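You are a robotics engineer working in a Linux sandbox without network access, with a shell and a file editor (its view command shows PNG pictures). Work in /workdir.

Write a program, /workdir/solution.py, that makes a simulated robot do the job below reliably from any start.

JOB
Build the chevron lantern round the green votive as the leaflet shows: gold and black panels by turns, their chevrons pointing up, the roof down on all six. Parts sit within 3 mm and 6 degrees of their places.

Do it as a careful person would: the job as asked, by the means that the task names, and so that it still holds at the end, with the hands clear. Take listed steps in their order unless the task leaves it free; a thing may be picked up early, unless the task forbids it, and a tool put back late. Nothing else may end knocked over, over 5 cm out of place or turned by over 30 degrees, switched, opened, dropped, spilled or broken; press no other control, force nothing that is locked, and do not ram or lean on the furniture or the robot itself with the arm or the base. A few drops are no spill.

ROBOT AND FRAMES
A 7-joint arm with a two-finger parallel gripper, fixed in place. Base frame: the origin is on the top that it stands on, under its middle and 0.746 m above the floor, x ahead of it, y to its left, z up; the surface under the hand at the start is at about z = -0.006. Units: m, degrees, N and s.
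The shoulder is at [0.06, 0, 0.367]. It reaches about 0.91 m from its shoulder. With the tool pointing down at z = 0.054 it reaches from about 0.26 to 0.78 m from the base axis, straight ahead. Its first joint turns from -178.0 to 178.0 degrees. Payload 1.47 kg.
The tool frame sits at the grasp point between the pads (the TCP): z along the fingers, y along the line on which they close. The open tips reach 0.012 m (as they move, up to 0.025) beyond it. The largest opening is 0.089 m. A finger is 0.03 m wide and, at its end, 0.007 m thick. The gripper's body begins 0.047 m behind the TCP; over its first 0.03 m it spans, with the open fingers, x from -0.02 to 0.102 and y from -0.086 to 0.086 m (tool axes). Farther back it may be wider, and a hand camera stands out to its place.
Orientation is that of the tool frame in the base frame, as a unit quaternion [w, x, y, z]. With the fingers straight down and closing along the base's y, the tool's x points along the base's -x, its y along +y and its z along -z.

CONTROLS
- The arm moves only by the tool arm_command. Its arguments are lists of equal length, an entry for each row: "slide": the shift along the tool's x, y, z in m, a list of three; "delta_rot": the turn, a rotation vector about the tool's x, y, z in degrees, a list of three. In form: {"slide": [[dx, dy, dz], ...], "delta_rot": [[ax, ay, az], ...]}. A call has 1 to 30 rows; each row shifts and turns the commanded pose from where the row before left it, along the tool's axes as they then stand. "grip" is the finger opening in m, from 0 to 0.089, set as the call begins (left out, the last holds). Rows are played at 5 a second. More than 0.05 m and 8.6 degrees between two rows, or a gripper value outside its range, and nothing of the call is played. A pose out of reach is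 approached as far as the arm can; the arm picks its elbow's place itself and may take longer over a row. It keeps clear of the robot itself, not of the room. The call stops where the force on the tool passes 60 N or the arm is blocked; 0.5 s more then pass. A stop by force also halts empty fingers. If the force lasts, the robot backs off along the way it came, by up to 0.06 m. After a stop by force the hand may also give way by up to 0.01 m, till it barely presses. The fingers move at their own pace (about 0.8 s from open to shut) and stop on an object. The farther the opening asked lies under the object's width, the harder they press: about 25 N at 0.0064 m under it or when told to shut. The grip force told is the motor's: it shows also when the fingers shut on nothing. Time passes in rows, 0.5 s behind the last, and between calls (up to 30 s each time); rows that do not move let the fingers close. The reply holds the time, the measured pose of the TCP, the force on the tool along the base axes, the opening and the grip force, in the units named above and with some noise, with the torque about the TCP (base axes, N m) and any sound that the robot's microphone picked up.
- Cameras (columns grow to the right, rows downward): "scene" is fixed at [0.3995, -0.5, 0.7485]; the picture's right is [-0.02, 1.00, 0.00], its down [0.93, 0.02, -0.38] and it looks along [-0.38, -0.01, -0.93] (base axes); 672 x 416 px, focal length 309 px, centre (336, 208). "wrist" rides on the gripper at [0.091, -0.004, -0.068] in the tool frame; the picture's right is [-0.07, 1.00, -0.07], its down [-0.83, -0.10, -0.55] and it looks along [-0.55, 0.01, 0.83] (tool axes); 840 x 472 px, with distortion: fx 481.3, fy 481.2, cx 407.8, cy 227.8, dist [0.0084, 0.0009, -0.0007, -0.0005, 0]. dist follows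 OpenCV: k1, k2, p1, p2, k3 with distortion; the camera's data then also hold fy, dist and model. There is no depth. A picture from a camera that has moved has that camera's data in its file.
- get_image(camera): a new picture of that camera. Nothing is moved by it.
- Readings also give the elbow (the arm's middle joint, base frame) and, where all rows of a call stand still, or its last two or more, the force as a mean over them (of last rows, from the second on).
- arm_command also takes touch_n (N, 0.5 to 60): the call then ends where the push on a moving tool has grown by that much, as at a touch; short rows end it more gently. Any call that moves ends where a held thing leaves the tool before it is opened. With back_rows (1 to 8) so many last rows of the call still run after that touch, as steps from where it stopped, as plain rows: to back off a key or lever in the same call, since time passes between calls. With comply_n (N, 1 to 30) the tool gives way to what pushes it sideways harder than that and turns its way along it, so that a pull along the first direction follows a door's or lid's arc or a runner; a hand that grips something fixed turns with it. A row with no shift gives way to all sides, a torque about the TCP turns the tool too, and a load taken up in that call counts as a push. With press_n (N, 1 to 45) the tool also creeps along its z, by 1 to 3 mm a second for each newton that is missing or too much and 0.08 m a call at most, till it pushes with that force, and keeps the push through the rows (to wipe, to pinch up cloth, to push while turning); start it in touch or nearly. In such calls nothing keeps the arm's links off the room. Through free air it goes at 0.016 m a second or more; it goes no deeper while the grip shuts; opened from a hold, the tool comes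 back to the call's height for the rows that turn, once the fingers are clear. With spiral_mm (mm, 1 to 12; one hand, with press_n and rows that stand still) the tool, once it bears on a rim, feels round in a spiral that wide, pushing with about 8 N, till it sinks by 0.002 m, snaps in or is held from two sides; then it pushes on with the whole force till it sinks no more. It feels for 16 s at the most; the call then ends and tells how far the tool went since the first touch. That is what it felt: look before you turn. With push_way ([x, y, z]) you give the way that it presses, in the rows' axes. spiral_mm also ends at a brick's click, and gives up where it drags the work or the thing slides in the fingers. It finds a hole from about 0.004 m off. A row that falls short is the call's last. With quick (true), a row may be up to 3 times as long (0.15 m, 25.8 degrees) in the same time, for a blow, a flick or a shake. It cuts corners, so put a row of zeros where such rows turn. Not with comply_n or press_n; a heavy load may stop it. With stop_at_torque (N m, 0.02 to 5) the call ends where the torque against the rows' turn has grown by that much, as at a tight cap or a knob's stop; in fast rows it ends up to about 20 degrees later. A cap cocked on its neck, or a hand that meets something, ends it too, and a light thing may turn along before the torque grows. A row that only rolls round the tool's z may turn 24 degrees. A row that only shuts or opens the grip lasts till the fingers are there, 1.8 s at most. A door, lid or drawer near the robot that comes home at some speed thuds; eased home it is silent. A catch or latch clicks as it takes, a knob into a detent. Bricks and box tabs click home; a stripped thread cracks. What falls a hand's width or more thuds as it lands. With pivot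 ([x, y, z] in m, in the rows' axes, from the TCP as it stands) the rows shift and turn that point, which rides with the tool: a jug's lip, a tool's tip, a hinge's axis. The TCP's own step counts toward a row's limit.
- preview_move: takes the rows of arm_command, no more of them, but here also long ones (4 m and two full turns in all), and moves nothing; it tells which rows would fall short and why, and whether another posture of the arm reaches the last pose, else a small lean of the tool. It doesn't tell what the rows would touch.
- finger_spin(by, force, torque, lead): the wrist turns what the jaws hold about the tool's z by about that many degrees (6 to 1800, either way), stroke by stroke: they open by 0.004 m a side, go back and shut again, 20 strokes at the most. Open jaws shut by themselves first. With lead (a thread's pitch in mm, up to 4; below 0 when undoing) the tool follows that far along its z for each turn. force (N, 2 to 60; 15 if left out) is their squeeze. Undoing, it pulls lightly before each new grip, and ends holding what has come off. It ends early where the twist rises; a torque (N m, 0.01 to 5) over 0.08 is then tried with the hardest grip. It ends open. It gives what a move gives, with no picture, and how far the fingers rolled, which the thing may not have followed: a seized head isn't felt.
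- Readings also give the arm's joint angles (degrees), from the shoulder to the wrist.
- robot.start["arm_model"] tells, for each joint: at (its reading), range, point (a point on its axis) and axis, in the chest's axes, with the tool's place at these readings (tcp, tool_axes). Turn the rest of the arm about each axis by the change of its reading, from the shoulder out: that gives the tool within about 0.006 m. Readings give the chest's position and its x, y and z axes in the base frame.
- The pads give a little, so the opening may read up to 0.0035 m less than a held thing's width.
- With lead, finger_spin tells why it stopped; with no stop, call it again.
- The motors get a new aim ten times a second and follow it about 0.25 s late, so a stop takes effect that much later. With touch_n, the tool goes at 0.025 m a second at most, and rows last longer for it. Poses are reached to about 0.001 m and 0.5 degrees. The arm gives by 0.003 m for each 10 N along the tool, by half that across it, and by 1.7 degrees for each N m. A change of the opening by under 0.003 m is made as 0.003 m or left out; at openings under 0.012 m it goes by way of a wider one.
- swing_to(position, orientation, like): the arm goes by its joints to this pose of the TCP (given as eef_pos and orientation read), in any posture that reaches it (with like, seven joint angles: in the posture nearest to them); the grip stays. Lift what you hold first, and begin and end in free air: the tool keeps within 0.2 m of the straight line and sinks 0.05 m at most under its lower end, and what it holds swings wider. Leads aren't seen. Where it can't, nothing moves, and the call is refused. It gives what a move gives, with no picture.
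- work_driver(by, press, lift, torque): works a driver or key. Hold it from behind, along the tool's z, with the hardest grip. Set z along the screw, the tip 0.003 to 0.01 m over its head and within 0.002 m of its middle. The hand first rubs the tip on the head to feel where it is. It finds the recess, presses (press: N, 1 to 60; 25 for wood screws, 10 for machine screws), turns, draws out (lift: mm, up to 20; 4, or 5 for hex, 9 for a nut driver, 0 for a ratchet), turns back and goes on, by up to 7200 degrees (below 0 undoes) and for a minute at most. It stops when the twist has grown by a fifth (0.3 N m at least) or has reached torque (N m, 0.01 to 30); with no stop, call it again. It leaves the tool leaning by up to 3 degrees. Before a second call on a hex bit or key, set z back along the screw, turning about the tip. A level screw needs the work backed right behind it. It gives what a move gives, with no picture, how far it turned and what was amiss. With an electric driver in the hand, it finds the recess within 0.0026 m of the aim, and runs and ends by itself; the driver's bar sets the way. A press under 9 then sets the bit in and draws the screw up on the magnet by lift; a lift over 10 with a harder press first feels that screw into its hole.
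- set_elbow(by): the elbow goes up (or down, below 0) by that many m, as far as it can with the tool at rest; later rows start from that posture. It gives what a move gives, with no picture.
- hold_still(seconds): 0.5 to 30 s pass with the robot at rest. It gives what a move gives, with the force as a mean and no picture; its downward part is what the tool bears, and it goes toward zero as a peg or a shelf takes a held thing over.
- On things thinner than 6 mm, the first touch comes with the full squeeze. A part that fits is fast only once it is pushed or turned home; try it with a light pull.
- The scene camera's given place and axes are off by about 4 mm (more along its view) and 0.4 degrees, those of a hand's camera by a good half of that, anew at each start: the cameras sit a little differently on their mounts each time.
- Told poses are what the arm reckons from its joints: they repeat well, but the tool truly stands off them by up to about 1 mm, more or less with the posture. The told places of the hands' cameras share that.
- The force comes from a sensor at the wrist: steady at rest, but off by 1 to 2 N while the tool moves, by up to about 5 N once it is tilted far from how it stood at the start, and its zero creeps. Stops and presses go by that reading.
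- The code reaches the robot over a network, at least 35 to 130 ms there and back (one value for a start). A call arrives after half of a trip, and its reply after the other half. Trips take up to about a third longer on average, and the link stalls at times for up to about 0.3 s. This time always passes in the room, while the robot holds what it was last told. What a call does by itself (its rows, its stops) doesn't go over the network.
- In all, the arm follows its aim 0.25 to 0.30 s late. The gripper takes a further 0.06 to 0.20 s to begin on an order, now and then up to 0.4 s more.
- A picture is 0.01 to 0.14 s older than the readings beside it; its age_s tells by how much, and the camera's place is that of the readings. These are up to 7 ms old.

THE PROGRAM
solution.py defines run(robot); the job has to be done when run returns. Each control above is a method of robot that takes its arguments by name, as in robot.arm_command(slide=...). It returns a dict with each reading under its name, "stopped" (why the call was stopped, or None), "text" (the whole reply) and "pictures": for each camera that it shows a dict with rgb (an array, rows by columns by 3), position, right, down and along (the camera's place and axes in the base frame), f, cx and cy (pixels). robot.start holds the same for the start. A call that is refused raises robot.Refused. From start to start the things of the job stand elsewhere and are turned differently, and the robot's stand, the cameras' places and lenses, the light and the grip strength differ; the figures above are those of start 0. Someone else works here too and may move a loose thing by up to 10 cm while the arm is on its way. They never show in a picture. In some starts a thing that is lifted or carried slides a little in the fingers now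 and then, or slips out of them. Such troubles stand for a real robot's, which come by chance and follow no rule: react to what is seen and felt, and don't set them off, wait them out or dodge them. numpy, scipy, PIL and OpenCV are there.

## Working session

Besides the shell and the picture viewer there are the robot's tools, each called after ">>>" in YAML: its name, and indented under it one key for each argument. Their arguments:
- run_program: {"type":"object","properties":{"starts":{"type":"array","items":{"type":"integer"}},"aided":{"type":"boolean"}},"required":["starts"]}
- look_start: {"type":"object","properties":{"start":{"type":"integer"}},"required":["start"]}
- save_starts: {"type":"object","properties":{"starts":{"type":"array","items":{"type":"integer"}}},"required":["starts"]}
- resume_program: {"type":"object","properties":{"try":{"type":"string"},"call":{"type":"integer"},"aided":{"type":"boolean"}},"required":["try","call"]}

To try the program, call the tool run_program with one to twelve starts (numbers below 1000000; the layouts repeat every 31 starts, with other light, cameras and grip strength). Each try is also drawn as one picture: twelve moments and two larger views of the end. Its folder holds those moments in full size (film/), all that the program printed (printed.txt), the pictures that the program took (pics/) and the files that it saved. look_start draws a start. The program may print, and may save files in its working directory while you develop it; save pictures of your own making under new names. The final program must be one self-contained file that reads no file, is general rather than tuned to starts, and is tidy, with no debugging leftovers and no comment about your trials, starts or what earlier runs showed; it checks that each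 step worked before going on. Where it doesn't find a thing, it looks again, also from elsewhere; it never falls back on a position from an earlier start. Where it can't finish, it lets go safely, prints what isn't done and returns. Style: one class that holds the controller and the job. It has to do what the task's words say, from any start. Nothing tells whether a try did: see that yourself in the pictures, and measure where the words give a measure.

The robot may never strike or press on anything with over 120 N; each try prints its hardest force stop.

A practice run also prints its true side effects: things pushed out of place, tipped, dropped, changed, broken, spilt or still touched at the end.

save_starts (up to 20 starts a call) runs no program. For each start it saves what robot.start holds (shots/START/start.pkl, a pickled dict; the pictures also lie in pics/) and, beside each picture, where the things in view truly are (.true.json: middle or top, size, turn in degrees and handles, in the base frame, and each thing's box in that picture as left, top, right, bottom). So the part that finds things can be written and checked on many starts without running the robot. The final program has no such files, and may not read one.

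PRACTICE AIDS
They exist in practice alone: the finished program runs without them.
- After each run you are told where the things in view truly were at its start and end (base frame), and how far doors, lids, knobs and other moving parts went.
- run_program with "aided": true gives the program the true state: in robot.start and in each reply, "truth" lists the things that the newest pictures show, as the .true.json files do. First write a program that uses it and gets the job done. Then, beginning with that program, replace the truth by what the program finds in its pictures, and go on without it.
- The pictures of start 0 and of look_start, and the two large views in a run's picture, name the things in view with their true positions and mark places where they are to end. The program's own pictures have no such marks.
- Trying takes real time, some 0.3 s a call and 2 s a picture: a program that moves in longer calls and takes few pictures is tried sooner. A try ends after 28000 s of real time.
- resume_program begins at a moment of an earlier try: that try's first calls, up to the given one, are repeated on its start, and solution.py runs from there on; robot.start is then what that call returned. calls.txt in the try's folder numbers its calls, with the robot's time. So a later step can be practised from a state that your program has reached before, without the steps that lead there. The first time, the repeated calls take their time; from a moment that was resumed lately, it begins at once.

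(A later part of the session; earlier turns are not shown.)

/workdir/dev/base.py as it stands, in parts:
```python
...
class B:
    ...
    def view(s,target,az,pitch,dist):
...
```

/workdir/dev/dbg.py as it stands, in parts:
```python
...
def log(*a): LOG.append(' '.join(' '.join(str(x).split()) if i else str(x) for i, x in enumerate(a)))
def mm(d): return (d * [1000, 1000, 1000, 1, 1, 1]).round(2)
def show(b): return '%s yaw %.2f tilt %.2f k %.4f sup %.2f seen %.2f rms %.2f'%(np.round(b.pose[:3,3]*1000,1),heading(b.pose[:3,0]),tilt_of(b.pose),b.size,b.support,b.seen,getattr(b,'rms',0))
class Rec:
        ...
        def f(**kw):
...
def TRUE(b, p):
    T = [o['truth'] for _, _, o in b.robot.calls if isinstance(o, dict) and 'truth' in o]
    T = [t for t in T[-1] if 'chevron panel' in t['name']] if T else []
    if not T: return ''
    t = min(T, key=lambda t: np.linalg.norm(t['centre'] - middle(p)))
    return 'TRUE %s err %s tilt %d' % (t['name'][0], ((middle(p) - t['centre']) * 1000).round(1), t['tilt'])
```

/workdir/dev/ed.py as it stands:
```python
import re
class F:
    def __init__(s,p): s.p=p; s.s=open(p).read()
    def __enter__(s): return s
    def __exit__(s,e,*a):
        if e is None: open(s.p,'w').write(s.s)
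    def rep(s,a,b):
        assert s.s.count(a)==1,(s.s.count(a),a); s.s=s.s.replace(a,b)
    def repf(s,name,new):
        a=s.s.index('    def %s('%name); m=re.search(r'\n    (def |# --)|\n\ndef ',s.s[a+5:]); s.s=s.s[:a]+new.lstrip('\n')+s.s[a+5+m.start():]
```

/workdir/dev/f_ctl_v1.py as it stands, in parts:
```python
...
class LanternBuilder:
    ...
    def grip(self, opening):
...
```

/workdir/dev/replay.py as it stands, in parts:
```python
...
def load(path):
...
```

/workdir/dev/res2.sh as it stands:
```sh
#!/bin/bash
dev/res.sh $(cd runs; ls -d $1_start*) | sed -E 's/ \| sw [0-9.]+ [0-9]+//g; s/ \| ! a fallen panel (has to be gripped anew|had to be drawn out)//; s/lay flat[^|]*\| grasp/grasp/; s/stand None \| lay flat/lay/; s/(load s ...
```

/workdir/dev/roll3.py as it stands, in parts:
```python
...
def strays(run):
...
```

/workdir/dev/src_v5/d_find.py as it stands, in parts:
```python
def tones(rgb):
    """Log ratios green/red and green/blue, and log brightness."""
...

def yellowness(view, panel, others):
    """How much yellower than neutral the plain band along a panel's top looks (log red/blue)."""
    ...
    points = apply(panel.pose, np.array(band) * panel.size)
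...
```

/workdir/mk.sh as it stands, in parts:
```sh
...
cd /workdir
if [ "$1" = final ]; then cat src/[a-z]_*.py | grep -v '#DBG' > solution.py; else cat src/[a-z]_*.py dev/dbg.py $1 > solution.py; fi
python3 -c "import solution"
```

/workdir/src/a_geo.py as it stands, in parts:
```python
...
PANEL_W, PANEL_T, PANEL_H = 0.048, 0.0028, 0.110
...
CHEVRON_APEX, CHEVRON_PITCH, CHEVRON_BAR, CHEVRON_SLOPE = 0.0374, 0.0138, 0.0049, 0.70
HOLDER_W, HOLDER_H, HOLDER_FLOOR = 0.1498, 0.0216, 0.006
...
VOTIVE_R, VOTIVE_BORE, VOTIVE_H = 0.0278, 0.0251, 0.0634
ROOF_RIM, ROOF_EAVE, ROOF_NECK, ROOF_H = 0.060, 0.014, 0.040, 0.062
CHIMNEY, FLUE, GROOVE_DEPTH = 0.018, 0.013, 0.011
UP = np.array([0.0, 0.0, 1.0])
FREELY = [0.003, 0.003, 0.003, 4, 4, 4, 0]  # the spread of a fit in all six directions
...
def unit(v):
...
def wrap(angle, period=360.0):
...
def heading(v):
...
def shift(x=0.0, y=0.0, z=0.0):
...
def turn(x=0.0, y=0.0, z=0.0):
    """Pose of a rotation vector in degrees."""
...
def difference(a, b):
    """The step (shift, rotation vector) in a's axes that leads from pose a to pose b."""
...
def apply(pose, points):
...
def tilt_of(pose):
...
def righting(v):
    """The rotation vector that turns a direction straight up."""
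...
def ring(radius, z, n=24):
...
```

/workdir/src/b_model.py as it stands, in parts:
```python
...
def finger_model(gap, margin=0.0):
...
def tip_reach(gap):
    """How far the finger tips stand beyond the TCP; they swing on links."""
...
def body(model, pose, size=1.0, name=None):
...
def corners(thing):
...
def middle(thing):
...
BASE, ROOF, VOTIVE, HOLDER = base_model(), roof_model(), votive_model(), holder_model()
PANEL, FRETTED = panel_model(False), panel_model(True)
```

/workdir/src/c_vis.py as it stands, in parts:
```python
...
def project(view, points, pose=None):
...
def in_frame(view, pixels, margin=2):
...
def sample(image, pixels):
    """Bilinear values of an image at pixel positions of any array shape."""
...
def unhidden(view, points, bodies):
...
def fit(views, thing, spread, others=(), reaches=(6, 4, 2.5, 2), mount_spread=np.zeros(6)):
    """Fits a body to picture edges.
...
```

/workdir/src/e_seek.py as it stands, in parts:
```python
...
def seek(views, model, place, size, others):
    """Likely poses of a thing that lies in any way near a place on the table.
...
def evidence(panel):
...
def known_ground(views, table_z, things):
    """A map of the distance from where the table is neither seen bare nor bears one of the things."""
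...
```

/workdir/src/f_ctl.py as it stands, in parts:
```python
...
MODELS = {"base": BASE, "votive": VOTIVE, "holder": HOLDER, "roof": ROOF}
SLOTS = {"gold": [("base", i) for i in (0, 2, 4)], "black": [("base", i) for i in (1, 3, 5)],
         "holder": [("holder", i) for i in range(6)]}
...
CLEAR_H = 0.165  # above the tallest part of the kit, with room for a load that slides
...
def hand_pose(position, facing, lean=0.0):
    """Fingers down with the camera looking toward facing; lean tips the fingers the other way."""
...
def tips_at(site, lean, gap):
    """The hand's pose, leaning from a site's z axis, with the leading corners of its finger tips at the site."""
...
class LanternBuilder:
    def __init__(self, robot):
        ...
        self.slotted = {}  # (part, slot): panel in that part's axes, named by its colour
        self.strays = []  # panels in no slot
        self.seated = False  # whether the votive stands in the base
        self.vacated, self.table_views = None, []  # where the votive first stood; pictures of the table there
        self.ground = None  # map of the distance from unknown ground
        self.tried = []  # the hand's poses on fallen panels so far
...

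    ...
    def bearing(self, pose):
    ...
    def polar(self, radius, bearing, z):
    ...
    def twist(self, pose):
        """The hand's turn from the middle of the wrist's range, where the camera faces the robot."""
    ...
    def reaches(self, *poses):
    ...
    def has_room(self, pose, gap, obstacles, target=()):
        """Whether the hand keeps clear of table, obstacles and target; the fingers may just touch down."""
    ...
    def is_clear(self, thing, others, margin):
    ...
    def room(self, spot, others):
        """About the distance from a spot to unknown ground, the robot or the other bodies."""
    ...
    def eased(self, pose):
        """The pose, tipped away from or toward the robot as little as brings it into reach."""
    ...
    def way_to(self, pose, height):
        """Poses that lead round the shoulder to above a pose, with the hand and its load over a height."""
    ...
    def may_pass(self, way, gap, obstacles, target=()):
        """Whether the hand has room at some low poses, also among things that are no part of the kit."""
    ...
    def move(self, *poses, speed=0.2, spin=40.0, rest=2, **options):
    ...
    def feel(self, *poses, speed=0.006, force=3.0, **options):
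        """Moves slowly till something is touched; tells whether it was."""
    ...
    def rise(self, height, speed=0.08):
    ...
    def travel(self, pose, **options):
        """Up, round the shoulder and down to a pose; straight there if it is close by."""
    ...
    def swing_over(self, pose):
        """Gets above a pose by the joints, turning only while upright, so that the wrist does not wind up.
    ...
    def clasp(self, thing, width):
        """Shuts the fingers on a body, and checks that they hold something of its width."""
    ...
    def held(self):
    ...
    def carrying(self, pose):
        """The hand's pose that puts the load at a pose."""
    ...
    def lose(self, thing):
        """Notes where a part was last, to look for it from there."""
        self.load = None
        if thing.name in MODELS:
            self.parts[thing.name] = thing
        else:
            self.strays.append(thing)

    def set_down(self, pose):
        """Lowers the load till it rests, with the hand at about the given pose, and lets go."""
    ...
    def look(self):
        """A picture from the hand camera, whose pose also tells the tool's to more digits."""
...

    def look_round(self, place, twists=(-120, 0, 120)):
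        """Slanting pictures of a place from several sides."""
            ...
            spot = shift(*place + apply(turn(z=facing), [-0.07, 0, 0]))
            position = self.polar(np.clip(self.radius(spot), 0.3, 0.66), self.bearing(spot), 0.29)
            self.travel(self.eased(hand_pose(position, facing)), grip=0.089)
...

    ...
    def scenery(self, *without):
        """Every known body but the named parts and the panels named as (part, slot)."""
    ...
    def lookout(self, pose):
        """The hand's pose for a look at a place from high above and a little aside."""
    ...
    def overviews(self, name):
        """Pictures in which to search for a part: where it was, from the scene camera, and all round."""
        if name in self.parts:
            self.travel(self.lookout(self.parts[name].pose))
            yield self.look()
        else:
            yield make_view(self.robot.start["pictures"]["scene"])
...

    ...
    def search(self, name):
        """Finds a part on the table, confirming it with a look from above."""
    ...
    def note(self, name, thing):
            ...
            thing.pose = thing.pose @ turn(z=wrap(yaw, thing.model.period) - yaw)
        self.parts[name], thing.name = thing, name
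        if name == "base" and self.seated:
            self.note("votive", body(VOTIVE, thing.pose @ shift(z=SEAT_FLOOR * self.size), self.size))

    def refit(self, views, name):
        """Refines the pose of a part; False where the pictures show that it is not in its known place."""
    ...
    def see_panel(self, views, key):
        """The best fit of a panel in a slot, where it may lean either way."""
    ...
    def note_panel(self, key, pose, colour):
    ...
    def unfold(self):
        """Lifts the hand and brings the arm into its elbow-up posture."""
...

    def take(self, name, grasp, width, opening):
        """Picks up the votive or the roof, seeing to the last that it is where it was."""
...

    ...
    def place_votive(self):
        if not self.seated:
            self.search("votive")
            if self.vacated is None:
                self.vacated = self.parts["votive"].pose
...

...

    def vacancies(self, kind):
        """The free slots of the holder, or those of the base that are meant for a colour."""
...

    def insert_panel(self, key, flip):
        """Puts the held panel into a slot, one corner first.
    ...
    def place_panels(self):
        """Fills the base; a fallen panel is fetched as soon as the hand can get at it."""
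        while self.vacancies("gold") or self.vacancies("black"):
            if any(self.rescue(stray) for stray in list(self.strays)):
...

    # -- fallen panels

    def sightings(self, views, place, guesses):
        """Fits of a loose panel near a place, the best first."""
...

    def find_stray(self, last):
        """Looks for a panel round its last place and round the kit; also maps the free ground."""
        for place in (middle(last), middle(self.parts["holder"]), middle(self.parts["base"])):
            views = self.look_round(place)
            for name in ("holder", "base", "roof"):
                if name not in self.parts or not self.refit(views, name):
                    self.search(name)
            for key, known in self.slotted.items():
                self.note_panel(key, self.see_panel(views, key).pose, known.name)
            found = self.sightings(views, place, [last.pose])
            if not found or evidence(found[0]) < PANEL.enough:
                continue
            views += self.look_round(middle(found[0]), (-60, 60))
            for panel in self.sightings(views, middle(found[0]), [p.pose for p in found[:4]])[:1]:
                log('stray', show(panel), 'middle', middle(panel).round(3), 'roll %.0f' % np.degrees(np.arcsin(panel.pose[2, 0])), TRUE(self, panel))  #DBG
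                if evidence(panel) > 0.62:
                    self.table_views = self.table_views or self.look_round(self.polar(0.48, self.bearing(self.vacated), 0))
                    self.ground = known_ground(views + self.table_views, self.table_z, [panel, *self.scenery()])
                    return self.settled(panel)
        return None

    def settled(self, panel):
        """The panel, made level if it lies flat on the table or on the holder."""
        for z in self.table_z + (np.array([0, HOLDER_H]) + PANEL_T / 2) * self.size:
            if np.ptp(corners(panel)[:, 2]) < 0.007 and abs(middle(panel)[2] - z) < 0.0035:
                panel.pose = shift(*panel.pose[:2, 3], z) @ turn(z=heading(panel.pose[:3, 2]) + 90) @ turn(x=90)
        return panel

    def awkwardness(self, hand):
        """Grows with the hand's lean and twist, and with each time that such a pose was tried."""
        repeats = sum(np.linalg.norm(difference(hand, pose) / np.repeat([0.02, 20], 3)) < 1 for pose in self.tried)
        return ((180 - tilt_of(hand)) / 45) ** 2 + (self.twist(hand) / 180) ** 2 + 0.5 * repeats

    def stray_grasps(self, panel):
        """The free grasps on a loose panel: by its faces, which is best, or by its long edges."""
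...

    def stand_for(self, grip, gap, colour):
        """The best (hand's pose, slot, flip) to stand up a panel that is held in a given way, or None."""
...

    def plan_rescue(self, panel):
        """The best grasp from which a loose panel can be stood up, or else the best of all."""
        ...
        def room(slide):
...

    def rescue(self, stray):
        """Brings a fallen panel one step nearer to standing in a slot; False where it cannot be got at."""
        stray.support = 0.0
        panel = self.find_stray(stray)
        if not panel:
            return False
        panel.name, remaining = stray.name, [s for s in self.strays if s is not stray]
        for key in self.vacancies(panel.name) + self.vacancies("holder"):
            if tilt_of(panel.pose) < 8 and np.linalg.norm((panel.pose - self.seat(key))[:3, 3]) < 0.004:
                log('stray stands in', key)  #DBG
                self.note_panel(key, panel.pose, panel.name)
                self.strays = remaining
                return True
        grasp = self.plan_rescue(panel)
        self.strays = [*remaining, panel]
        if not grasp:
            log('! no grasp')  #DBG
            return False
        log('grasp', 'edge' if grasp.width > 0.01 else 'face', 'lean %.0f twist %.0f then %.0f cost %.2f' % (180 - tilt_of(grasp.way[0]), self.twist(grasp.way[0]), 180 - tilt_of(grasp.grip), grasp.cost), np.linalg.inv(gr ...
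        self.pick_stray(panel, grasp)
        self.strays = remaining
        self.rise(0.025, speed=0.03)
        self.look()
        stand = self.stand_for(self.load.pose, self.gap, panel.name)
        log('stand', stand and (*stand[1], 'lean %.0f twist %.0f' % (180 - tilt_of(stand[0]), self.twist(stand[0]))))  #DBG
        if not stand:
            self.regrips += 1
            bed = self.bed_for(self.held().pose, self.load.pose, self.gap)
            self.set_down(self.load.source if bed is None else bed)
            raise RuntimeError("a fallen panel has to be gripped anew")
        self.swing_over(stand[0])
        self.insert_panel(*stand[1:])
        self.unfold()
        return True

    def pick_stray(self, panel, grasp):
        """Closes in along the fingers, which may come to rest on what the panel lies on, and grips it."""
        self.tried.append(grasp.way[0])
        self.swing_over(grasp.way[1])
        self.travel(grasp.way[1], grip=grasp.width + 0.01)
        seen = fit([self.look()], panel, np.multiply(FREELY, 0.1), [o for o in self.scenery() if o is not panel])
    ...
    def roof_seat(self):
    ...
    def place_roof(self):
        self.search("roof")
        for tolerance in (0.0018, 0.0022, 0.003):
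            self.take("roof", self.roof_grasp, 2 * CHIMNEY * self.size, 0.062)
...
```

```bash
cd /workdir && python3 - <<'E'
import sys; sys.path.insert(0,'dev')
from ed import F
with F('src/d_find.py') as f:
    a=f.s.index('def yellowness')
    f.s=f.s[:a]+'''def surface_tones(view, thing, points, others=()):
    """The tones of those points on a body that a view shows."""
    points = apply(thing.pose, np.array(points) * thing.size)
    pixels, hiding = project(view, points), [(thing, -0.0001), *((o, 0.001) for o in [*others, *view.hiding])]
    return tones(sample(view.rgb, pixels))[in_frame(view, pixels) & unhidden(view, points, hiding)]


def yellowness(view, panel, others):
    """How much yellower than neutral the plain band along a panel's top looks (log red/blue)."""
    band = [(x, y, PANEL_H - z) for x in np.linspace(-0.021, 0.021, 12)
            for y, z in [(0, 0), *product((-PANEL_T / 2, PANEL_T / 2), (0.003, 0.006, 0.009))]]
    values = surface_tones(view, panel, band, others)
    return float(np.median(values[:, 1] - values[:, 0])) if len(values) else 0.0


def greenness(views, votive):
    """How green the votive's mouth looks (log green/red); unseen, it counts as between wax and glass."""
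    mouth = np.r_[ring(0.008, VOTIVE_H, 8), ring(0.017, VOTIVE_H, 16)]
    values = [surface_tones(view, votive, mouth)[:, 0] for view in views]
    return min((np.percentile(v, 25) for v in values if len(v) > 12), default=0.3)


'''
with F('src/f_ctl.py') as f:
    f.rep('''        self.strays = []  # panels in no slot
''','''        self.strays = []  # parts that were lost or laid aside; those not seen since have no support
''')
    f.rep('''        self.vacated, self.table_views = None, []  # where the votive first stood; pictures of the table there
''','''        self.vacated = None  # where the votive first stood
''')
    f.rep('''        if thing.name in MODELS:
            self.parts[thing.name] = thing
        else:
            self.strays.append(thing)
''','''        self.strays.append(thing)
''')
    f.rep('def look_round(self, place, twists=(-120, 0, 120)):','def look_round(self, place, twists=(-120, 0, 120), height=0.29):')
    f.rep('self.bearing(spot), 0.29)','self.bearing(spot), height)')
    f.rep('''        if name in self.parts:
            self.travel(self.lookout(self.parts[name].pose))
            yield self.look()
''','''        last = next((thing for thing in [*self.strays, *self.parts.values()] if thing.name == name), None)
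        if last:
            self.travel(self.lookout(last.pose))
            yield self.look()
''')
    f.rep('''        self.parts[name], thing.name = thing, name
''','''        self.parts[name], thing.name = thing, name
        self.strays = [stray for stray in self.strays if stray.name != name]
''')
    f.rep('''    def take(self, name''','''    def find_upright(self, name):
        """Finds the votive or the roof, standing it up if it has toppled."""
        try:
            self.search(name)
        except RuntimeError:
            if not any(self.rescue(stray) for stray in list(self.strays) if stray.name == name):
                raise
            self.search(name)

    def take(self, name''')
    f.rep('''            self.search("votive")
''','''            self.find_upright("votive")
''')
    f.rep('''        self.search("roof")
''','''        self.find_upright("roof")
''')
    f.rep('# -- fallen panels','# -- fallen parts')
    f.repf('sightings','''
    def sightings(self, views, model, place, guesses):
        """Fits of a loose part near a place, the best first."""
        def plausible(thing):
            return (self.is_clear(thing, [o for o in others if o.model is VOTIVE], -0.006)
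                    and all(np.linalg.norm(middle(thing) - middle(o)) > 0.022 for o in others if o.name not in MODELS))

        def refined(poses):
            hops = (0, -0.5, 0.5, -1, 1) if model is FRETTED else (0,)
            poses = [pose @ shift(z=hop * CHEVRON_PITCH * self.size) for pose, hop in product(poses, hops)]
            return list(filter(plausible, (fit(views, body(model, pose, self.size), FREELY, others) for pose in poses)))

        others = self.scenery()
        found = refined(guesses)
        if max(map(evidence, found), default=0) < 0.8:
            found += refined(seek(views, model, np.r_[place[:2], self.table_z], self.size, others))
        found.sort(key=evidence, reverse=True)
        log('  seek', [('%.2f %.2f' % (q.support, q.seen)) for q in found[:4]])  #DBG
        return found
''')
    f.repf('find_stray','''
    def find_stray(self, last):
        """Looks for a part round its last place and round the kit; also maps the free ground."""
        model = MODELS.get(last.name, FRETTED)
        for place in (middle(last), middle(self.parts["holder"]), middle(self.parts["base"])):
            views = self.look_round(place)
            for name in ("holder", "base", "roof"):
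                if name != last.name and (name not in self.parts or not self.refit(views, name)):
                    self.search(name)
            for key, known in self.slotted.items():
                self.note_panel(key, self.see_panel(views, key).pose, known.name)
            found = self.sightings(views, model, place, [last.pose])
            if not found or evidence(found[0]) < 0.4:
                continue
            views += self.look_round(middle(found[0]), (-60, 60))
            for thing in self.sightings(views, model, middle(found[0]), [f.pose for f in found[:4]])[:1]:
                log('stray', show(thing), 'middle', middle(thing).round(3), 'roll %.0f' % np.degrees(np.arcsin(thing.pose[2, 0])), TRUE(self, thing))  #DBG
                if evidence(thing) > 0.62:
                    views += self.look_round(self.polar(0.48, self.bearing(self.vacated), 0))
                    self.ground = known_ground(views, self.table_z, [thing, *self.scenery()])
                    thing.name, thing.pose = last.name, self.see_mouth(thing) if model is VOTIVE else self.settled(thing)
                    return thing
        return None

    def see_mouth(self, votive):
        """The votive's pose with its z axis toward the end that shows the wax, and its y axis upward."""
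        other = votive.pose @ shift(z=VOTIVE_H * self.size) @ turn(x=180)
        twists = [np.clip(wrap(heading(pose[:3, 2]) - self.bearing(pose)), -140, 140) for pose in (votive.pose, other)]
        views = self.look_round(middle(votive), twists, 0.19)
        log('mouth', [round(float(greenness(views, body(VOTIVE, p, self.size))), 2) for p in (votive.pose, other)])  #DBG
        pose = min((votive.pose, other), key=lambda p: greenness(views, body(VOTIVE, p, self.size)))
        return pose @ turn(z=heading(pose[2]) - 90)
''')
    f.repf('settled','''
    def settled(self, thing):
        """A body's pose, made level if it is a panel that lies flat on the table or on the holder."""
        for z in self.table_z + (np.array([0, HOLDER_H]) + PANEL_T / 2) * self.size:
            if np.ptp(corners(thing)[:, 2]) < 0.007 and abs(middle(thing)[2] - z) < 0.0035:
                return shift(*thing.pose[:2, 3], z) @ turn(z=heading(thing.pose[:3, 2]) + 90) @ turn(x=90)
        return thing.pose
''')
    f.repf('stray_grasps','''
    def grasp_sites(self, model):
        """Where the fingers may close on a part: (site, model when so held, width, weakness by depth)."""
        if model is VOTIVE:
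            return [(shift(z=0.45 * VOTIVE_H * self.size) @ turn(z=angle) @ turn(y=90), model,
                     2 * VOTIVE_R * self.size, {0.018: 0.0, 0.01: 0.3}) for angle in range(0, 360, 15)]
        if model is ROOF:
            return [(shift(z=ROOF_H * self.size) @ turn(z=angle) @ turn(y=180), model,
                     2 * CHIMNEY * self.size, {0.017: 0.0}) for angle in (0, 60, 120)]
        w, t, h = np.array([PANEL_W, PANEL_T, PANEL_H]) * self.size
        rim = [(0, 1, 180), (0, 0, 0), *((x, z, -180 * x) for x in (0.5, -0.5) for z in (0.85, 0.6, 0.2))]
        faces = [(shift(x * w, 0, z * h) @ turn(y=way), PANEL, t, {0.026: 0.0, 0.018: 0.2}) for x, z, way in rim]
        edges = [(shift(z=z * h) @ turn(x=side) @ turn(z=90), FRETTED, w, {0.01: 0.5, 0.006: 0.8, 0.002: 1.2})
                 for z in (0.88, 0.78, 0.68, 0.58, 0.48, 0.35, 0.2) for side in (90, -90)]
        return edges + faces

    def stray_grasps(self, thing):
        """The grasps on a loose part for which the hand has room."""
        others, sites = self.scenery(), self.grasp_sites(thing.model)
        for (site, model, width, depths), flip, lean in product(sites, (0, 180), range(-75, 76, 5)):
            for depth, weakness in depths.items():
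                hand = tips_at(thing.pose @ site @ turn(z=flip) @ shift(z=depth), lean, width)
                way = [hand, hand @ shift(z=-0.03), shift(z=0.04) @ hand @ shift(z=-0.03), shift(z=0.04) @ hand]
                if self.may_pass(way, width + 0.01, others, [thing]):
                    lever = np.linalg.norm((middle(thing) - (thing.pose @ site)[:3, 3])[:2])
                    yield SimpleNamespace(way=way, model=model, width=width, grip=np.linalg.inv(hand) @ thing.pose,
                                          cost=self.awkwardness(hand) + weakness + 4 * lever)
                    break

    def free_spots(self):
        """Roomy places on the table, the best first."""
        others = self.scenery()
        spots = [self.polar(radius, self.bearing(self.vacated) + angle, self.table_z)
                 for radius in np.arange(0.3, 0.62, 0.03) for angle in range(-40, 41, 4)]
        return sorted((spot for spot in spots if self.room(spot, others) > 0.06), key=lambda spot: (
            0.1 * np.linalg.norm(spot - self.vacated[:3, 3]) - min(self.room(spot, others), 0.16)))[:30]
''')
    f.repf('stand_for','''
    def stand_for(self, grip, gap, name):
        """The best (hand's pose, slot, yaw) to stand up a part that is held in a given way, or None."""
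        if not self.has_room(shift(z=self.table_z) @ np.linalg.inv(grip), gap + 0.012, []):
            return None
        if name in MODELS:
            places = [(shift(*spot), None, yaw) for spot, yaw in product(self.free_spots()[:12], range(0, 360, 20))]
        else:
            places = [(self.seat(key), key, yaw) for key, yaw in product(self.vacancies(name, "holder"), (0, 180))]
        stands = [(place @ turn(z=yaw) @ np.linalg.inv(grip), key, yaw) for place, key, yaw in places]
        for hand, key, yaw in sorted(stands, key=lambda stand: self.awkwardness(stand[0])):
            way = [hand, shift(z=0.012) @ hand @ grip @ turn(y=5) @ np.linalg.inv(grip), shift(z=0.06) @ hand]
            if self.may_pass(way, gap + 0.012, self.scenery()) and self.reaches(*way):
                return hand, key, yaw
        return None
''')
    f.repf('vacancies','''
    def vacancies(self, *kinds):
        """The free slots of the holder, or those of the base that are meant for a colour."""
        return [key for kind in kinds for key in SLOTS[kind] if key not in self.slotted]
''')
    f.rep('while self.vacancies("gold") or self.vacancies("black"):','while self.vacancies("gold", "black"):')
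    f.repf('plan_rescue','''
    def plan_rescue(self, thing):
        """The best grasp from which a loose part can be stood up, or else laid down better."""
        grasps = sorted(self.stray_grasps(thing), key=lambda g: g.cost + ((180 - tilt_of(g.grip)) / 45) ** 2)
        direct = (g for g in grasps if tilt_of(g.grip) > 123
                  and self.reaches(*g.way) and self.stand_for(g.grip, g.width, thing.name))
        indirect = (g for g in sorted(grasps, key=lambda g: g.cost)[:120] if self.regrips < 3
                    and self.reaches(*g.way) and self.bed_for(thing, g.grip, g.width) is not None)
        return next(direct, None) or next(indirect, None)
''')
    f.repf('bed_for','''
    def bed_for(self, thing, grip, gap):
        """The hand's pose that lays a part on a roomy patch of the table, to be stood up from there; or None."""
        others, spots, pose = self.scenery(), [] if thing.model is ROOF else self.free_spots(), thing.pose
        levellings = sorted((righting(side * pose[:3, 1]) for side in (1, -1)), key=np.linalg.norm)
        ways = (90, -90, 120, -120, 0, 140, -140, 65, -65)
        for share, levelling, spot, way in product((1, 0.7, 0.4), levellings, spots, ways):
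            toward = self.bearing(shift(*spot)) + 180 + way
            yaw = toward - heading((turn(*levelling) @ pose)[:3, 2])
            laid = body(thing.model, turn(z=yaw) @ turn(*levelling * share) @ pose, self.size)
            hand = laid.pose @ np.linalg.inv(grip)
            lowest = np.r_[corners(laid), apply(hand, finger_model(gap).corners)][:, 2].min()
            hand = shift(*(spot - middle(laid))[:2], self.table_z - lowest) @ hand
            regrasps = [tips_at(hand_pose(spot + off, toward), 45, PANEL_W) @ shift(z=-0.03) for off in ring(0.02, 0, 4)]
            if (self.may_pass([hand], gap + 0.004, others) and self.may_pass(regrasps, 0.06, others)
                    and self.reaches(*regrasps, hand, shift(z=0.07) @ hand)):
                log('lay flat', share, way, spot.round(2), 'lean %.0f room %.2f' % (180 - tilt_of(hand), self.room(spot, others)))  #DBG
                return hand
        return None
''')
    f.repf('rescue','''
    def rescue(self, stray):
        """Brings a fallen part one step nearer to standing; False where it cannot be got at."""
        stray.support = 0.0
        thing, remaining = self.find_stray(stray), [s for s in self.strays if s is not stray]
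        if not thing:
            return False
        for key in self.vacancies(thing.name, "holder") if thing.model is FRETTED else ():
            if tilt_of(thing.pose) < 8 and np.linalg.norm((thing.pose - self.seat(key))[:3, 3]) < 0.004:
                log('stray stands in', key)  #DBG
                self.note_panel(key, thing.pose, thing.name)
                self.strays = remaining
                return True
        grasp = self.plan_rescue(thing)
        self.strays = [*remaining, thing]
        if not grasp:
            log('! no grasp')  #DBG
            return False
        log('grasp', 'edge' if grasp.width > 0.01 else 'face', 'lean %.0f twist %.0f then %.0f cost %.2f' % (180 - tilt_of(grasp.way[0]), self.twist(grasp.way[0]), 180 - tilt_of(grasp.grip), grasp.cost), np.linalg.inv(grasp.grip)[:3, 3].round(3))  #DBG
        self.pick_stray(thing, grasp)
        self.strays = remaining
        self.rise(0.025, speed=0.03)
        self.look()
        self.stand_up()
        return True

    def stand_up(self):
        """Stands the held panel in a slot, or another part on the table; else lays it down for a better grip."""
        stand = self.stand_for(self.load.pose, self.gap, self.load.name)
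        log('stand', stand and (stand[1], 'lean %.0f twist %.0f' % (180 - tilt_of(stand[0]), self.twist(stand[0]))))  #DBG
        if not stand:
            self.regrips += 1
            bed = self.bed_for(self.held(), self.load.pose, self.gap)
            self.set_down(self.load.source if bed is None else bed)
            raise RuntimeError("a fallen part has to be gripped anew")
        hand, key, yaw = stand
        if key:
            self.swing_over(hand)
            self.insert_panel(key, yaw)
        else:
            self.set_down(hand)
        self.unfold()
''')
    f.repf('pick_stray','''
    def pick_stray(self, thing, grasp):
        """Closes in along the fingers, which may come to rest on what the part lies on, and grips it."""
        self.tried.append(grasp.way[0])
        self.swing_over(grasp.way[1])
        self.travel(grasp.way[1], grip=grasp.width + 0.01)
        seen = fit([self.look()], thing, np.multiply(FREELY, 0.1), [o for o in self.scenery() if o is not thing])
        log('  close', show(seen), mm(difference(thing.pose, seen.pose)))  #DBG
        if seen.seen > 0.3 and seen.support < 0.3:
            raise RuntimeError("the fallen part has moved")
        if self.feel(grasp.way[0] @ shift(z=0.004), speed=0.01):
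            short = difference(self.tool, grasp.way[0])[2]
            log('  touched %.1f short' % (short * 1000), self.force)  #DBG
            if short > 0.006:
                raise RuntimeError("something is in the fingers' way")
            self.move(grasp.way[0] @ shift(z=tip_reach(self.gap) - tip_reach(grasp.width) - short + 0.0002), rest=0)
        self.clasp(body(grasp.model, thing.pose, self.size, thing.name), grasp.width)
''')
with F('dev/dbg.py') as f:
    f.rep("if 'chevron panel' in t['name']]","if 'chevron panel' in t['name'] or t['name'] in ('green votive','lantern roof')]")
E
cat > dev/x_tip.py <<'E'
_seat = LanternBuilder.seat_votive
def seat(b):
    if not hasattr(b, 'rng'):
        b.rng = np.random.default_rng(int(b.size * 1e7)); b.left = 2
    if b.left:
        b.left -= 1
        way = (b.parts['base'].pose - b.aim)[:3, 3] * [1, 1, 0] * (b.rng.uniform(0.3, 0.9) if not b.left else 0)
        b.move(b.eased(shift(z=0.1) @ b.aim), b.eased(shift(*way + 0.1 * UP) @ b.aim @ turn(*b.rng.normal(0, 16, 3))))
        b.lose(b.held()); b.move(grip=0.089); b.move(shift(z=0.03) @ b.aim)
        raise RuntimeError('practice drop votive')
    _seat(b)
LanternBuilder.seat_votive = seat
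MOST_SETBACKS = 8
def print(*a): log('! print', *a) if 'Setback' not in a[0] else None
LanternBuilder.place_roof = lambda b: None
LanternBuilder.place_panels = lambda b: None
E
./mk.sh dev/x_tip.py; cat dev/res.sh
```

```text
#!/bin/bash
# rescue-related log lines
for r in "$@"; do echo "== $r"; awk '/^#/{n=$1; next} /^pick/{on=0} /^stray|^!|^roof sits|Error|REFUSED/{on=1} on{print n, $0}' runs/$r/log.txt | grep -E '^#[0-9]+ (!|stray|grasp|drag|  swing|  touched|clasp gap 0.0000|  load|stand|lay| slid|roof sits|REFUSED)|Error' | sed -E 's/ k [0-9.]+//; s/ rms [0-9.]+//; s/(  load|  close|stray|roof sits) \[[^]]*\] yaw [-0-9.]+/\1/; s/(clasp gap [0-9.]+) .*/\1/; s/place_panels //; s/(slid [-0-9.]+) .*/\1/; s/ TRUE . err / e/; s/\] tilt [0-9]+$/]/; s/ middle//; s/ seen [0-9.]+//; s/^#//; s/ short .*//; s/setback t[0-9]+ //; s/swing over at/sw/; s/load tilt [0-9.]+/load/; s/(tilt [0-9]+)\.[0-9]+/\1/; s/(lost.*\]).*/\1/; s/ +/ /g' | cut -c1-130 | awk '{if($1==p){$1=""; printf " |%s",$0} else {printf "%s%s",(NR>1?"\n":""),$0; p=$1}} END{print ""}'; done
```

>>> run_program:
  starts: [66,0,5,15,20,30]
  aided: true

```text
start 66: the program ran to its end; ended at 408 s after 232 calls; force stops 0; side effects: none; picture: runs/029_start66/film.png
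truly, at the start (base frame, m): green votive middle [0.399, -0.492, 0.024], turned -161.0 degrees; gold chevron panel middle [0.469, -0.149, 0.054], turned -87.0 degrees; black chevron panel middle [0.526, -0.147, 0.054], turned -87.0 degrees; gold chevron panel middle [0.474, -0.232, 0.054], turned -87.0 degrees; black chevron panel middle [0.587, -0.226, 0.054], turned -87.0 degrees; gold chevron panel middle [0.583, -0.144, 0.054], turned -87.0 degrees; black chevron panel middle [0.53, -0.229, 0.054], turned -87.0 degrees; lantern roof middle [0.738, -0.486, 0.023], turned 128.0 degrees; pump stem middle [0.445, -0.012, 0.074], turned -38.0 degrees; pump stem middle [0.392, 0.03, 0.074], turned -38.0 degrees; pump holder middle [0.418, 0.008, 0.021], turned -38.0 degrees; pump head middle [0.317, -0.057, 0.003], turned -81.0 degrees; pump head middle [0.276, 0.018, 0.003], turned -23.0 degrees; soap set leaflet middle [0.421, 0.338, 0.13], turned -52.0 degrees; panel holder middle [0.526, -0.188, 0.002], turned -87.0 degrees; pump collar middle [0.219, 0.082, 0.001], turned -83.0 degrees
truly, at the end (base frame, m): green votive middle [0.565, -0.395, 0.033], turned 17.0 degrees; black chevron panel middle [0.526, -0.147, 0.054], turned -87.0 degrees; black chevron panel middle [0.587, -0.226, 0.054], turned -87.0 degrees; gold chevron panel middle [0.583, -0.144, 0.054], turned -87.0 degrees; black chevron panel middle [0.53, -0.229, 0.054], turned -87.0 degrees; lantern roof middle [0.738, -0.486, 0.023], turned 128.0 degrees; lantern base middle [0.565, -0.396, 0.002], turned -53.0 degrees; panel holder middle [0.526, -0.188, 0.002], turned -87.0 degrees

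start 0: the program ran to its end; ended at 899 s after 483 calls; force stops 0; side effects: none; picture: runs/029_start0/film.png
truly, at the start (base frame, m): green votive middle [0.17, -0.257, 0.028], turned 17.0 degrees; gold chevron panel middle [0.35, -0.455, 0.06], turned 164.0 degrees; black chevron panel middle [0.416, -0.535, 0.06], turned 164.0 degrees; gold chevron panel middle [0.334, -0.512, 0.06], turned 164.0 degrees; black chevron panel middle [0.4, -0.592, 0.06], turned 164.0 degrees; gold chevron panel middle [0.432, -0.478, 0.06], turned 164.0 degrees; black chevron panel middle [0.318, -0.569, 0.06], turned 164.0 degrees; lantern roof middle [-0.086, -0.379, 0.027], turned 25.0 degrees; lantern base middle [0.207, -0.43, 0.005], turned 140.0 degrees; lantern leaflet middle [0.052, -0.7, 0.12], turned 142.0 degrees; panel holder middle [0.376, -0.521, 0.006], turned 164.0 degrees
truly, at the end (base frame, m): green votive middle [0.207, -0.431, 0.038], turned 85.0 degrees; gold chevron panel middle [0.35, -0.455, 0.06], turned 164.0 degrees; black chevron panel middle [0.416, -0.535, 0.06], turned 164.0 degrees; gold chevron panel middle [0.334, -0.512, 0.06], turned 164.0 degrees; black chevron panel middle [0.4, -0.592, 0.06], turned 164.0 degrees; gold chevron panel middle [0.432, -0.478, 0.06], turned 164.0 degrees; black chevron panel middle [0.318, -0.569, 0.06], turned 164.0 degrees; lantern roof middle [-0.086, -0.379, 0.027], turned 25.0 degrees; lantern base middle [0.207, -0.43, 0.005], turned 140.0 degrees; lantern leaflet middle [0.052, -0.7, 0.12], turned 142.0 degrees; panel holder middle [0.376, -0.521, 0.006], turned 164.0 degrees

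start 5: the program ran to its end; ended at 120 s after 68 calls; force stops 0; side effects: none; picture: runs/029_start5/film.png
truly, at the start (base frame, m): green votive middle [0.541, 0.497, 0.032], turned 108.0 degrees; gold chevron panel middle [0.178, 0.447, 0.063], turned 24.0 degrees; black chevron panel middle [0.257, 0.481, 0.063], turned 24.0 degrees; gold chevron panel middle [0.304, 0.373, 0.063], turned 24.0 degrees; black chevron panel middle [0.28, 0.427, 0.063], turned 24.0 degrees; gold chevron panel middle [0.202, 0.393, 0.063], turned 24.0 degrees; black chevron panel middle [0.225, 0.339, 0.063], turned 24.0 degrees; lantern roof middle [0.517, 0.696, 0.031], turned 178.0 degrees; pump stem middle [-0.044, 0.449, 0.076], turned 58.0 degrees; panel holder middle [0.242, 0.408, 0.01], turned 24.0 degrees; pump head middle [0.048, 0.338, 0.009], turned 32.0 degrees; pump stem middle [-0.078, 0.394, 0.076], turned 58.0 degrees; pump holder middle [-0.061, 0.421, 0.027], turned 58.0 degrees; lantern base middle [0.391, 0.583, 0.009], turned 68.0 degrees; lantern leaflet middle [0.109, 0.78, 0.13], turned 36.0 degrees
truly, at the end (base frame, m): green votive middle [0.377, 0.559, 0.042], turned 148.0 degrees; gold chevron panel middle [0.178, 0.447, 0.063], turned 24.0 degrees; black chevron panel middle [0.257, 0.481, 0.063], turned 24.0 degrees; gold chevron panel middle [0.304, 0.373, 0.063], turned 24.0 degrees; black chevron panel middle [0.28, 0.427, 0.063], turned 24.0 degrees; gold chevron panel middle [0.202, 0.393, 0.063], turned 24.0 degrees; black chevron panel middle [0.225, 0.339, 0.063], turned 24.0 degrees; lantern roof middle [0.517, 0.696, 0.031], turned 178.0 degrees; lantern base middle [0.377, 0.56, 0.009], turned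 67.0 degrees; panel holder middle [0.242, 0.408, 0.01], turned 24.0 degrees

start 15: the program ran to its end; ended at 411 s after 223 calls; force stops 0; side effects: none; picture: runs/029_start15/film.png
truly, at the start (base frame, m): green votive middle [0.379, 0.294, 0.026], turned 136.0 degrees; gold chevron panel middle [0.713, 0.117, 0.056], turned 179.0 degrees; black chevron panel middle [0.714, 0.175, 0.056], turned 179.0 degrees; gold chevron panel middle [0.628, 0.062, 0.056], turned 179.0 degrees; black chevron panel middle [0.711, 0.06, 0.056], turned 179.0 degrees; gold chevron panel middle [0.63, 0.176, 0.056], turned 179.0 degrees; black chevron panel middle [0.629, 0.119, 0.056], turned 179.0 degrees; lantern roof middle [0.228, 0.139, 0.025], turned 168.0 degrees; lantern base middle [0.448, 0.12, 0.004], turned -135.0 degrees; lantern leaflet middle [0.519, -0.195, 0.122], turned 173.0 degrees; panel holder middle [0.671, 0.121, 0.004], turned 179.0 degrees
truly, at the end (base frame, m): green votive middle [0.448, 0.12, 0.036], turned 4.0 degrees; gold chevron panel middle [0.713, 0.117, 0.056], turned 179.0 degrees; black chevron panel middle [0.714, 0.175, 0.056], turned 179.0 degrees; gold chevron panel middle [0.628, 0.062, 0.056], turned 179.0 degrees; black chevron panel middle [0.711, 0.06, 0.056], turned 179.0 degrees; gold chevron panel middle [0.63, 0.176, 0.056], turned 179.0 degrees; black chevron panel middle [0.629, 0.119, 0.056], turned 179.0 degrees; lantern roof middle [0.228, 0.139, 0.025], turned 168.0 degrees; lantern base middle [0.448, 0.12, 0.004], turned -135.0 degrees

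start 20: the program ran to its end; ended at 694 s after 399 calls; force stops 0; side effects: none; picture: runs/029_start20/film.png
truly, at the start (base frame, m): green votive middle [0.594, -0.162, 0.025], turned 174.0 degrees; gold chevron panel middle [0.372, -0.022, 0.052], turned -3.0 degrees; black chevron panel middle [0.375, 0.029, 0.052], turned -3.0 degrees; gold chevron panel middle [0.45, 0.025, 0.052], turned -3.0 degrees; black chevron panel middle [0.378, 0.081, 0.052], turned -3.0 degrees; gold chevron panel middle [0.447, -0.026, 0.052], turned -3.0 degrees; black chevron panel middle [0.453, 0.077, 0.052], turned -3.0 degrees; lantern roof middle [0.756, -0.023, 0.024], turned -3.0 degrees; panel holder middle [0.412, 0.025, 0.005], turned -3.0 degrees; lantern base middle [0.587, 0.02, 0.005], turned -33.0 degrees; lantern leaflet middle [0.7, 0.279, 0.136], turned -13.0 degrees; pump stem middle [0.185, 0.238, 0.075], turned -21.0 degrees; pump head middle [0.17, 0.049, 0.006], turned 8.0 degrees
truly, at the end (base frame, m): green votive middle [0.588, 0.019, 0.033], turned 79.0 degrees; gold chevron panel middle [0.371, -0.021, 0.052], turned -4.0 degrees; black chevron panel middle [0.374, 0.03, 0.052], turned -4.0 degrees; gold chevron panel middle [0.449, 0.026, 0.052], turned -4.0 degrees; black chevron panel middle [0.377, 0.082, 0.052], turned -3.0 degrees; gold chevron panel middle [0.446, -0.025, 0.052], turned -4.0 degrees; black chevron panel middle [0.453, 0.078, 0.052], turned -3.0 degrees; lantern roof middle [0.756, -0.023, 0.024], turned -3.0 degrees; lantern base middle [0.587, 0.02, 0.005], turned -33.0 degrees; panel holder middle [0.412, 0.028, 0.005], turned -3.0 degrees
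truly, parts that move: kitchen scale tare button slides from 0 (shut) to 2 (open) mm: -0 at the start, -0 to -0 on the way, -0 at the end

start 30: the program ran to its end; ended at 831 s after 428 calls; force stops 0; side effects: none; picture: runs/029_start30/film.png
truly, at the start (base frame, m): green votive middle [0.719, 0.141, 0.033], turned -9.0 degrees; gold chevron panel middle [0.334, 0.229, 0.064], turned 22.0 degrees; black chevron panel middle [0.312, 0.283, 0.064], turned 22.0 degrees; gold chevron panel middle [0.369, 0.369, 0.064], turned 22.0 degrees; black chevron panel middle [0.413, 0.261, 0.064], turned 22.0 degrees; gold chevron panel middle [0.29, 0.337, 0.064], turned 22.0 degrees; black chevron panel middle [0.391, 0.315, 0.064], turned 22.0 degrees; lantern roof middle [0.755, 0.287, 0.032], turned 101.0 degrees; panel holder middle [0.353, 0.297, 0.011], turned 22.0 degrees; lantern base middle [0.544, 0.208, 0.011], turned 16.0 degrees; lantern leaflet middle [0.624, 0.512, 0.131], turned -1.0 degrees; pump stem middle [0.139, 0.355, 0.082], turned 6.0 degrees; pump head middle [0.152, 0.231, 0.011], turned 46.0 degrees; pump stem middle [0.073, 0.35, 0.082], turned 6.0 degrees; pump holder middle [0.107, 0.352, 0.03], turned 6.0 degrees
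truly, at the end (base frame, m): green votive middle [0.545, 0.208, 0.043], turned -20.0 degrees; gold chevron panel middle [0.334, 0.229, 0.064], turned 22.0 degrees; black chevron panel middle [0.312, 0.283, 0.064], turned 22.0 degrees; gold chevron panel middle [0.369, 0.369, 0.064], turned 22.0 degrees; black chevron panel middle [0.413, 0.261, 0.064], turned 22.0 degrees; gold chevron panel middle [0.29, 0.337, 0.064], turned 22.0 degrees; black chevron panel middle [0.391, 0.315, 0.064], turned 22.0 degrees; lantern roof middle [0.755, 0.287, 0.032], turned 101.0 degrees; lantern base middle [0.544, 0.208, 0.011], turned 16.0 degrees; panel holder middle [0.353, 0.297, 0.011], turned 22.0 degrees; lantern leaflet middle [0.624, 0.512, 0.131], turned -1.0 degrees; pump stem middle [0.139, 0.355, 0.082], turned 6.0 degrees
```

```bash
cd /workdir && dev/res2.sh 029 | cut -c1-200; grep -h mouth runs/029*/log.txt | tr '\n' ' '
```

```text
== 029_start0
21 ! place_votive practice drop votive
61 stray tilt 90 sup 0.78 [ 0.191 -0.296 0.024] roll -25
71 grasp edge lean 0 twist 16 then 90
92 load sup 0.82 | lay 1 90 [ 0.29 -0.24 -0.01] lean 0 | ! place_votive a fallen part has to be gripped anew
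140 stray tilt 89 sup 0.79 [ 0.285 -0.24 0.024] roll -3
146 ! elbow aside [-143.1 46.6 99.6 121.8 -47.9 74.7 -76.3]
152 grasp edge lean 50 twist 90 then 40
177 load sup 0.90 | lay 1 90 [ 0.29 -0.24 -0.01] lean 50 | ! place_votive a fallen part has to be gripped anew
228 stray tilt 90 sup 0.80 [ 0.286 -0.238 0.024] roll -3
230 ! elbow aside [-158. -10. 80.8 124.7 12. 57.4 103. ]
240 grasp edge lean 35 twist -91 then 55
258 load sup 0.98 | stand (None, 'lean 55 twist 95')
294 ! place_votive practice drop votive
328 stray tilt 91 sup 0.71 [ 0.331 -0.314 0.024] roll 7
338 grasp edge lean 3 twist -80 then 85
353 load sup 0.60 | lay 1 140 [ 0.29 -0.24 -0.01] lean 6 | ! place_votive a fallen part has to be gripped anew
404 stray tilt 90 sup 0.77 [ 0.286 -0.238 0.024] roll 86
414 grasp edge lean 35 twist -41 then 55
431 load sup 0.99 | stand (None, 'lean 55 twist 95')
463 ! not there votive
483 ! print The lantern is built.
== 029_start15
21 ! place_votive practice drop votive
57 stray tilt 90 sup 0.78 [0.417 0.321 0.022] roll -27
67 grasp edge lean 38 twist -7 then 55
89 load sup 0.99 | stand (None, 'lean 56 twist -2')
118 ! place_votive practice drop votive
154 stray tilt 89 sup 0.75 [0.594 0.24 0.022] roll -18
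164 grasp edge lean 40 twist 71 then 50
181 load sup 0.94 | stand (None, 'lean 50 twist -1')
223 ! print The lantern is built.
== 029_start20
21 ! place_votive practice drop votive
59 stray tilt 90 sup 0.82 [ 0.679 -0.171 0.02 ] roll -2
69 grasp edge lean 1 twist 12 then 90
84 load sup 0.76 | lay 1 -90 [ 0.59 -0.2 -0. ] lean 0 | ! place_votive a fallen part has to be gripped anew
135 stray tilt 89 sup 0.79 [ 0.591 -0.203 0.021] roll 0
145 grasp edge lean 39 twist 89 then 50
169 load sup 0.88 | stand (None, 'lean 49 twist -1')
203 ! place_votive practice drop votive
235 ! elbow aside [ 107.7 -17.6 -119. 111.5 -17.5 61.1 12.3]
243 stray tilt 89 sup 0.82 [ 0.359 -0.119 0.021] roll 73
253 grasp edge lean 1 twist -19 then 90
274 load sup 0.77 | lay 1 -90 [ 0.59 -0.2 -0. ] lean 0 | ! place_votive a fallen part has to be gripped anew
324 stray tilt 89 sup 0.80 [ 0.59 -0.207 0.02 ] roll -1
334 grasp edge lean 55 twist -91 then 35
353 load sup 0.90 | stand (None, 'lean 35 twist -5')
399 ! print The lantern is built.
== 029_start30
19 ! not there votive
27 ! place_votive practice drop votive
63 stray tilt 88 sup 0.88 [0.775 0.161 0.027] roll -32
73 grasp edge lean 11 twist -1 then 100
93 load sup 0.65 | lay 1 -90 [ 0.66 0. -0. ] lean 11 | ! place_votive a fallen part has to be gripped anew
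143 stray tilt 89 sup 0.86 [0.662 0.003 0.028] roll -0
153 grasp edge lean 39 twist 90 then 50
170 load sup 0.94 | stand (None, 'lean 49 twist 6')
202 ! place_votive practice drop votive
246 ! place_votive the votive was not found
277 stray tilt 90 sup 0.72 [0.839 0.08 0.029] roll 8
287 grasp edge lean 21 twist -63 then 105
303 load sup 0.85 | lay 1 -90 [ 0.66 0. -0. ] lean 21 | ! place_votive a fallen part has to be gripped anew
354 stray tilt 89 sup 0.85 [ 0.657 -0. 0.028] roll -43
364 grasp edge lean 50 twist -91 then 40
383 load sup 0.71 | stand (None, 'lean 40 twist 6')
428 ! print The lantern is built.
== 029_start5
21 ! place_votive practice drop votive
38 ! place_votive practice drop votive
68 ! print The lantern is built.
== 029_start66
21 ! place_votive practice drop votive
38 ! place_votive practice drop votive
78 stray tilt 91 sup 0.84 [ 0.373 -0.548 0.019] roll -38
88 grasp edge lean 1 twist -37 then 90
103 load sup 0.75 | lay 1 -90 [ 0.35 -0.42 -0.01] lean 1 | ! place_votive a fallen part has to be gripped anew
153 stray tilt 89 sup 0.88 [ 0.351 -0.421 0.019] roll -0
163 grasp edge lean 39 twist 89 then 50
187 load sup 0.92 | stand (None, 'lean 50 twist 6')
232 ! print The lantern is built.
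mouth [0.39, 0.04] mouth [0.1, 0.66] mouth [0.1, 0.63] mouth [0.52, -0.0] mouth [0.05, 0.65] mouth [0.12, 0.57] mouth [0.12, 0.18] mouth [0.19, 0.83] mouth [0.19, 0.82] mouth [0.19, 0.87] mouth [0.19, 0.85] mouth [0.3, 0.69] mouth [0.14, 0.85] mouth [0.8, 0.56] mouth [0.13, 0.85] mouth [0.08, 0.78] mouth [0.13, 0.7] 
```

```bash
cd /workdir && python3 - <<'E'
import sys; sys.path.insert(0,'dev')
from ed import F
with F('src/d_find.py') as f:
    f.rep('def greenness(views, votive):','def greenness(views, votive, others):')
    f.rep('surface_tones(view, votive, mouth)','surface_tones(view, votive, mouth, others)')
with F('src/f_ctl.py') as f:
    f.s=f.s.replace('body(VOTIVE, p, self.size))','body(VOTIVE, p, self.size), self.scenery())')
E
cat > dev/x_roof.py <<'E'
_seat = LanternBuilder.seat_roof
def seat(b):
    if not hasattr(b, 'rng'):
        b.rng = np.random.default_rng(int(b.size * 1e7))
        goal = min((b.carrying(b.roof_seat() @ shift(0, 0, 0.046) @ turn(z=60.0 * i)) for i in range(6)), key=lambda p: abs(b.twist(p)))
        way = b.way_to(goal, CLEAR_H)
        off = unit((way[0] - way[-1])[:3, 3] * [1, 1, 0]) * b.rng.uniform(0.015, 0.11)
        b.move(way[0], shift(*off) @ way[-1])
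        b.lose(b.held()); b.move(grip=0.089); b.move(shift(z=0.03) @ b.aim)
        raise RuntimeError('practice drop roof %.3f' % np.linalg.norm(off))
    _seat(b)
LanternBuilder.seat_roof = seat
MOST_SETBACKS = 5
def print(*a): log('! print', *a) if 'Setback' not in a[0] else None
E
./mk.sh dev/x_roof.py
```

```text
(no output)
```

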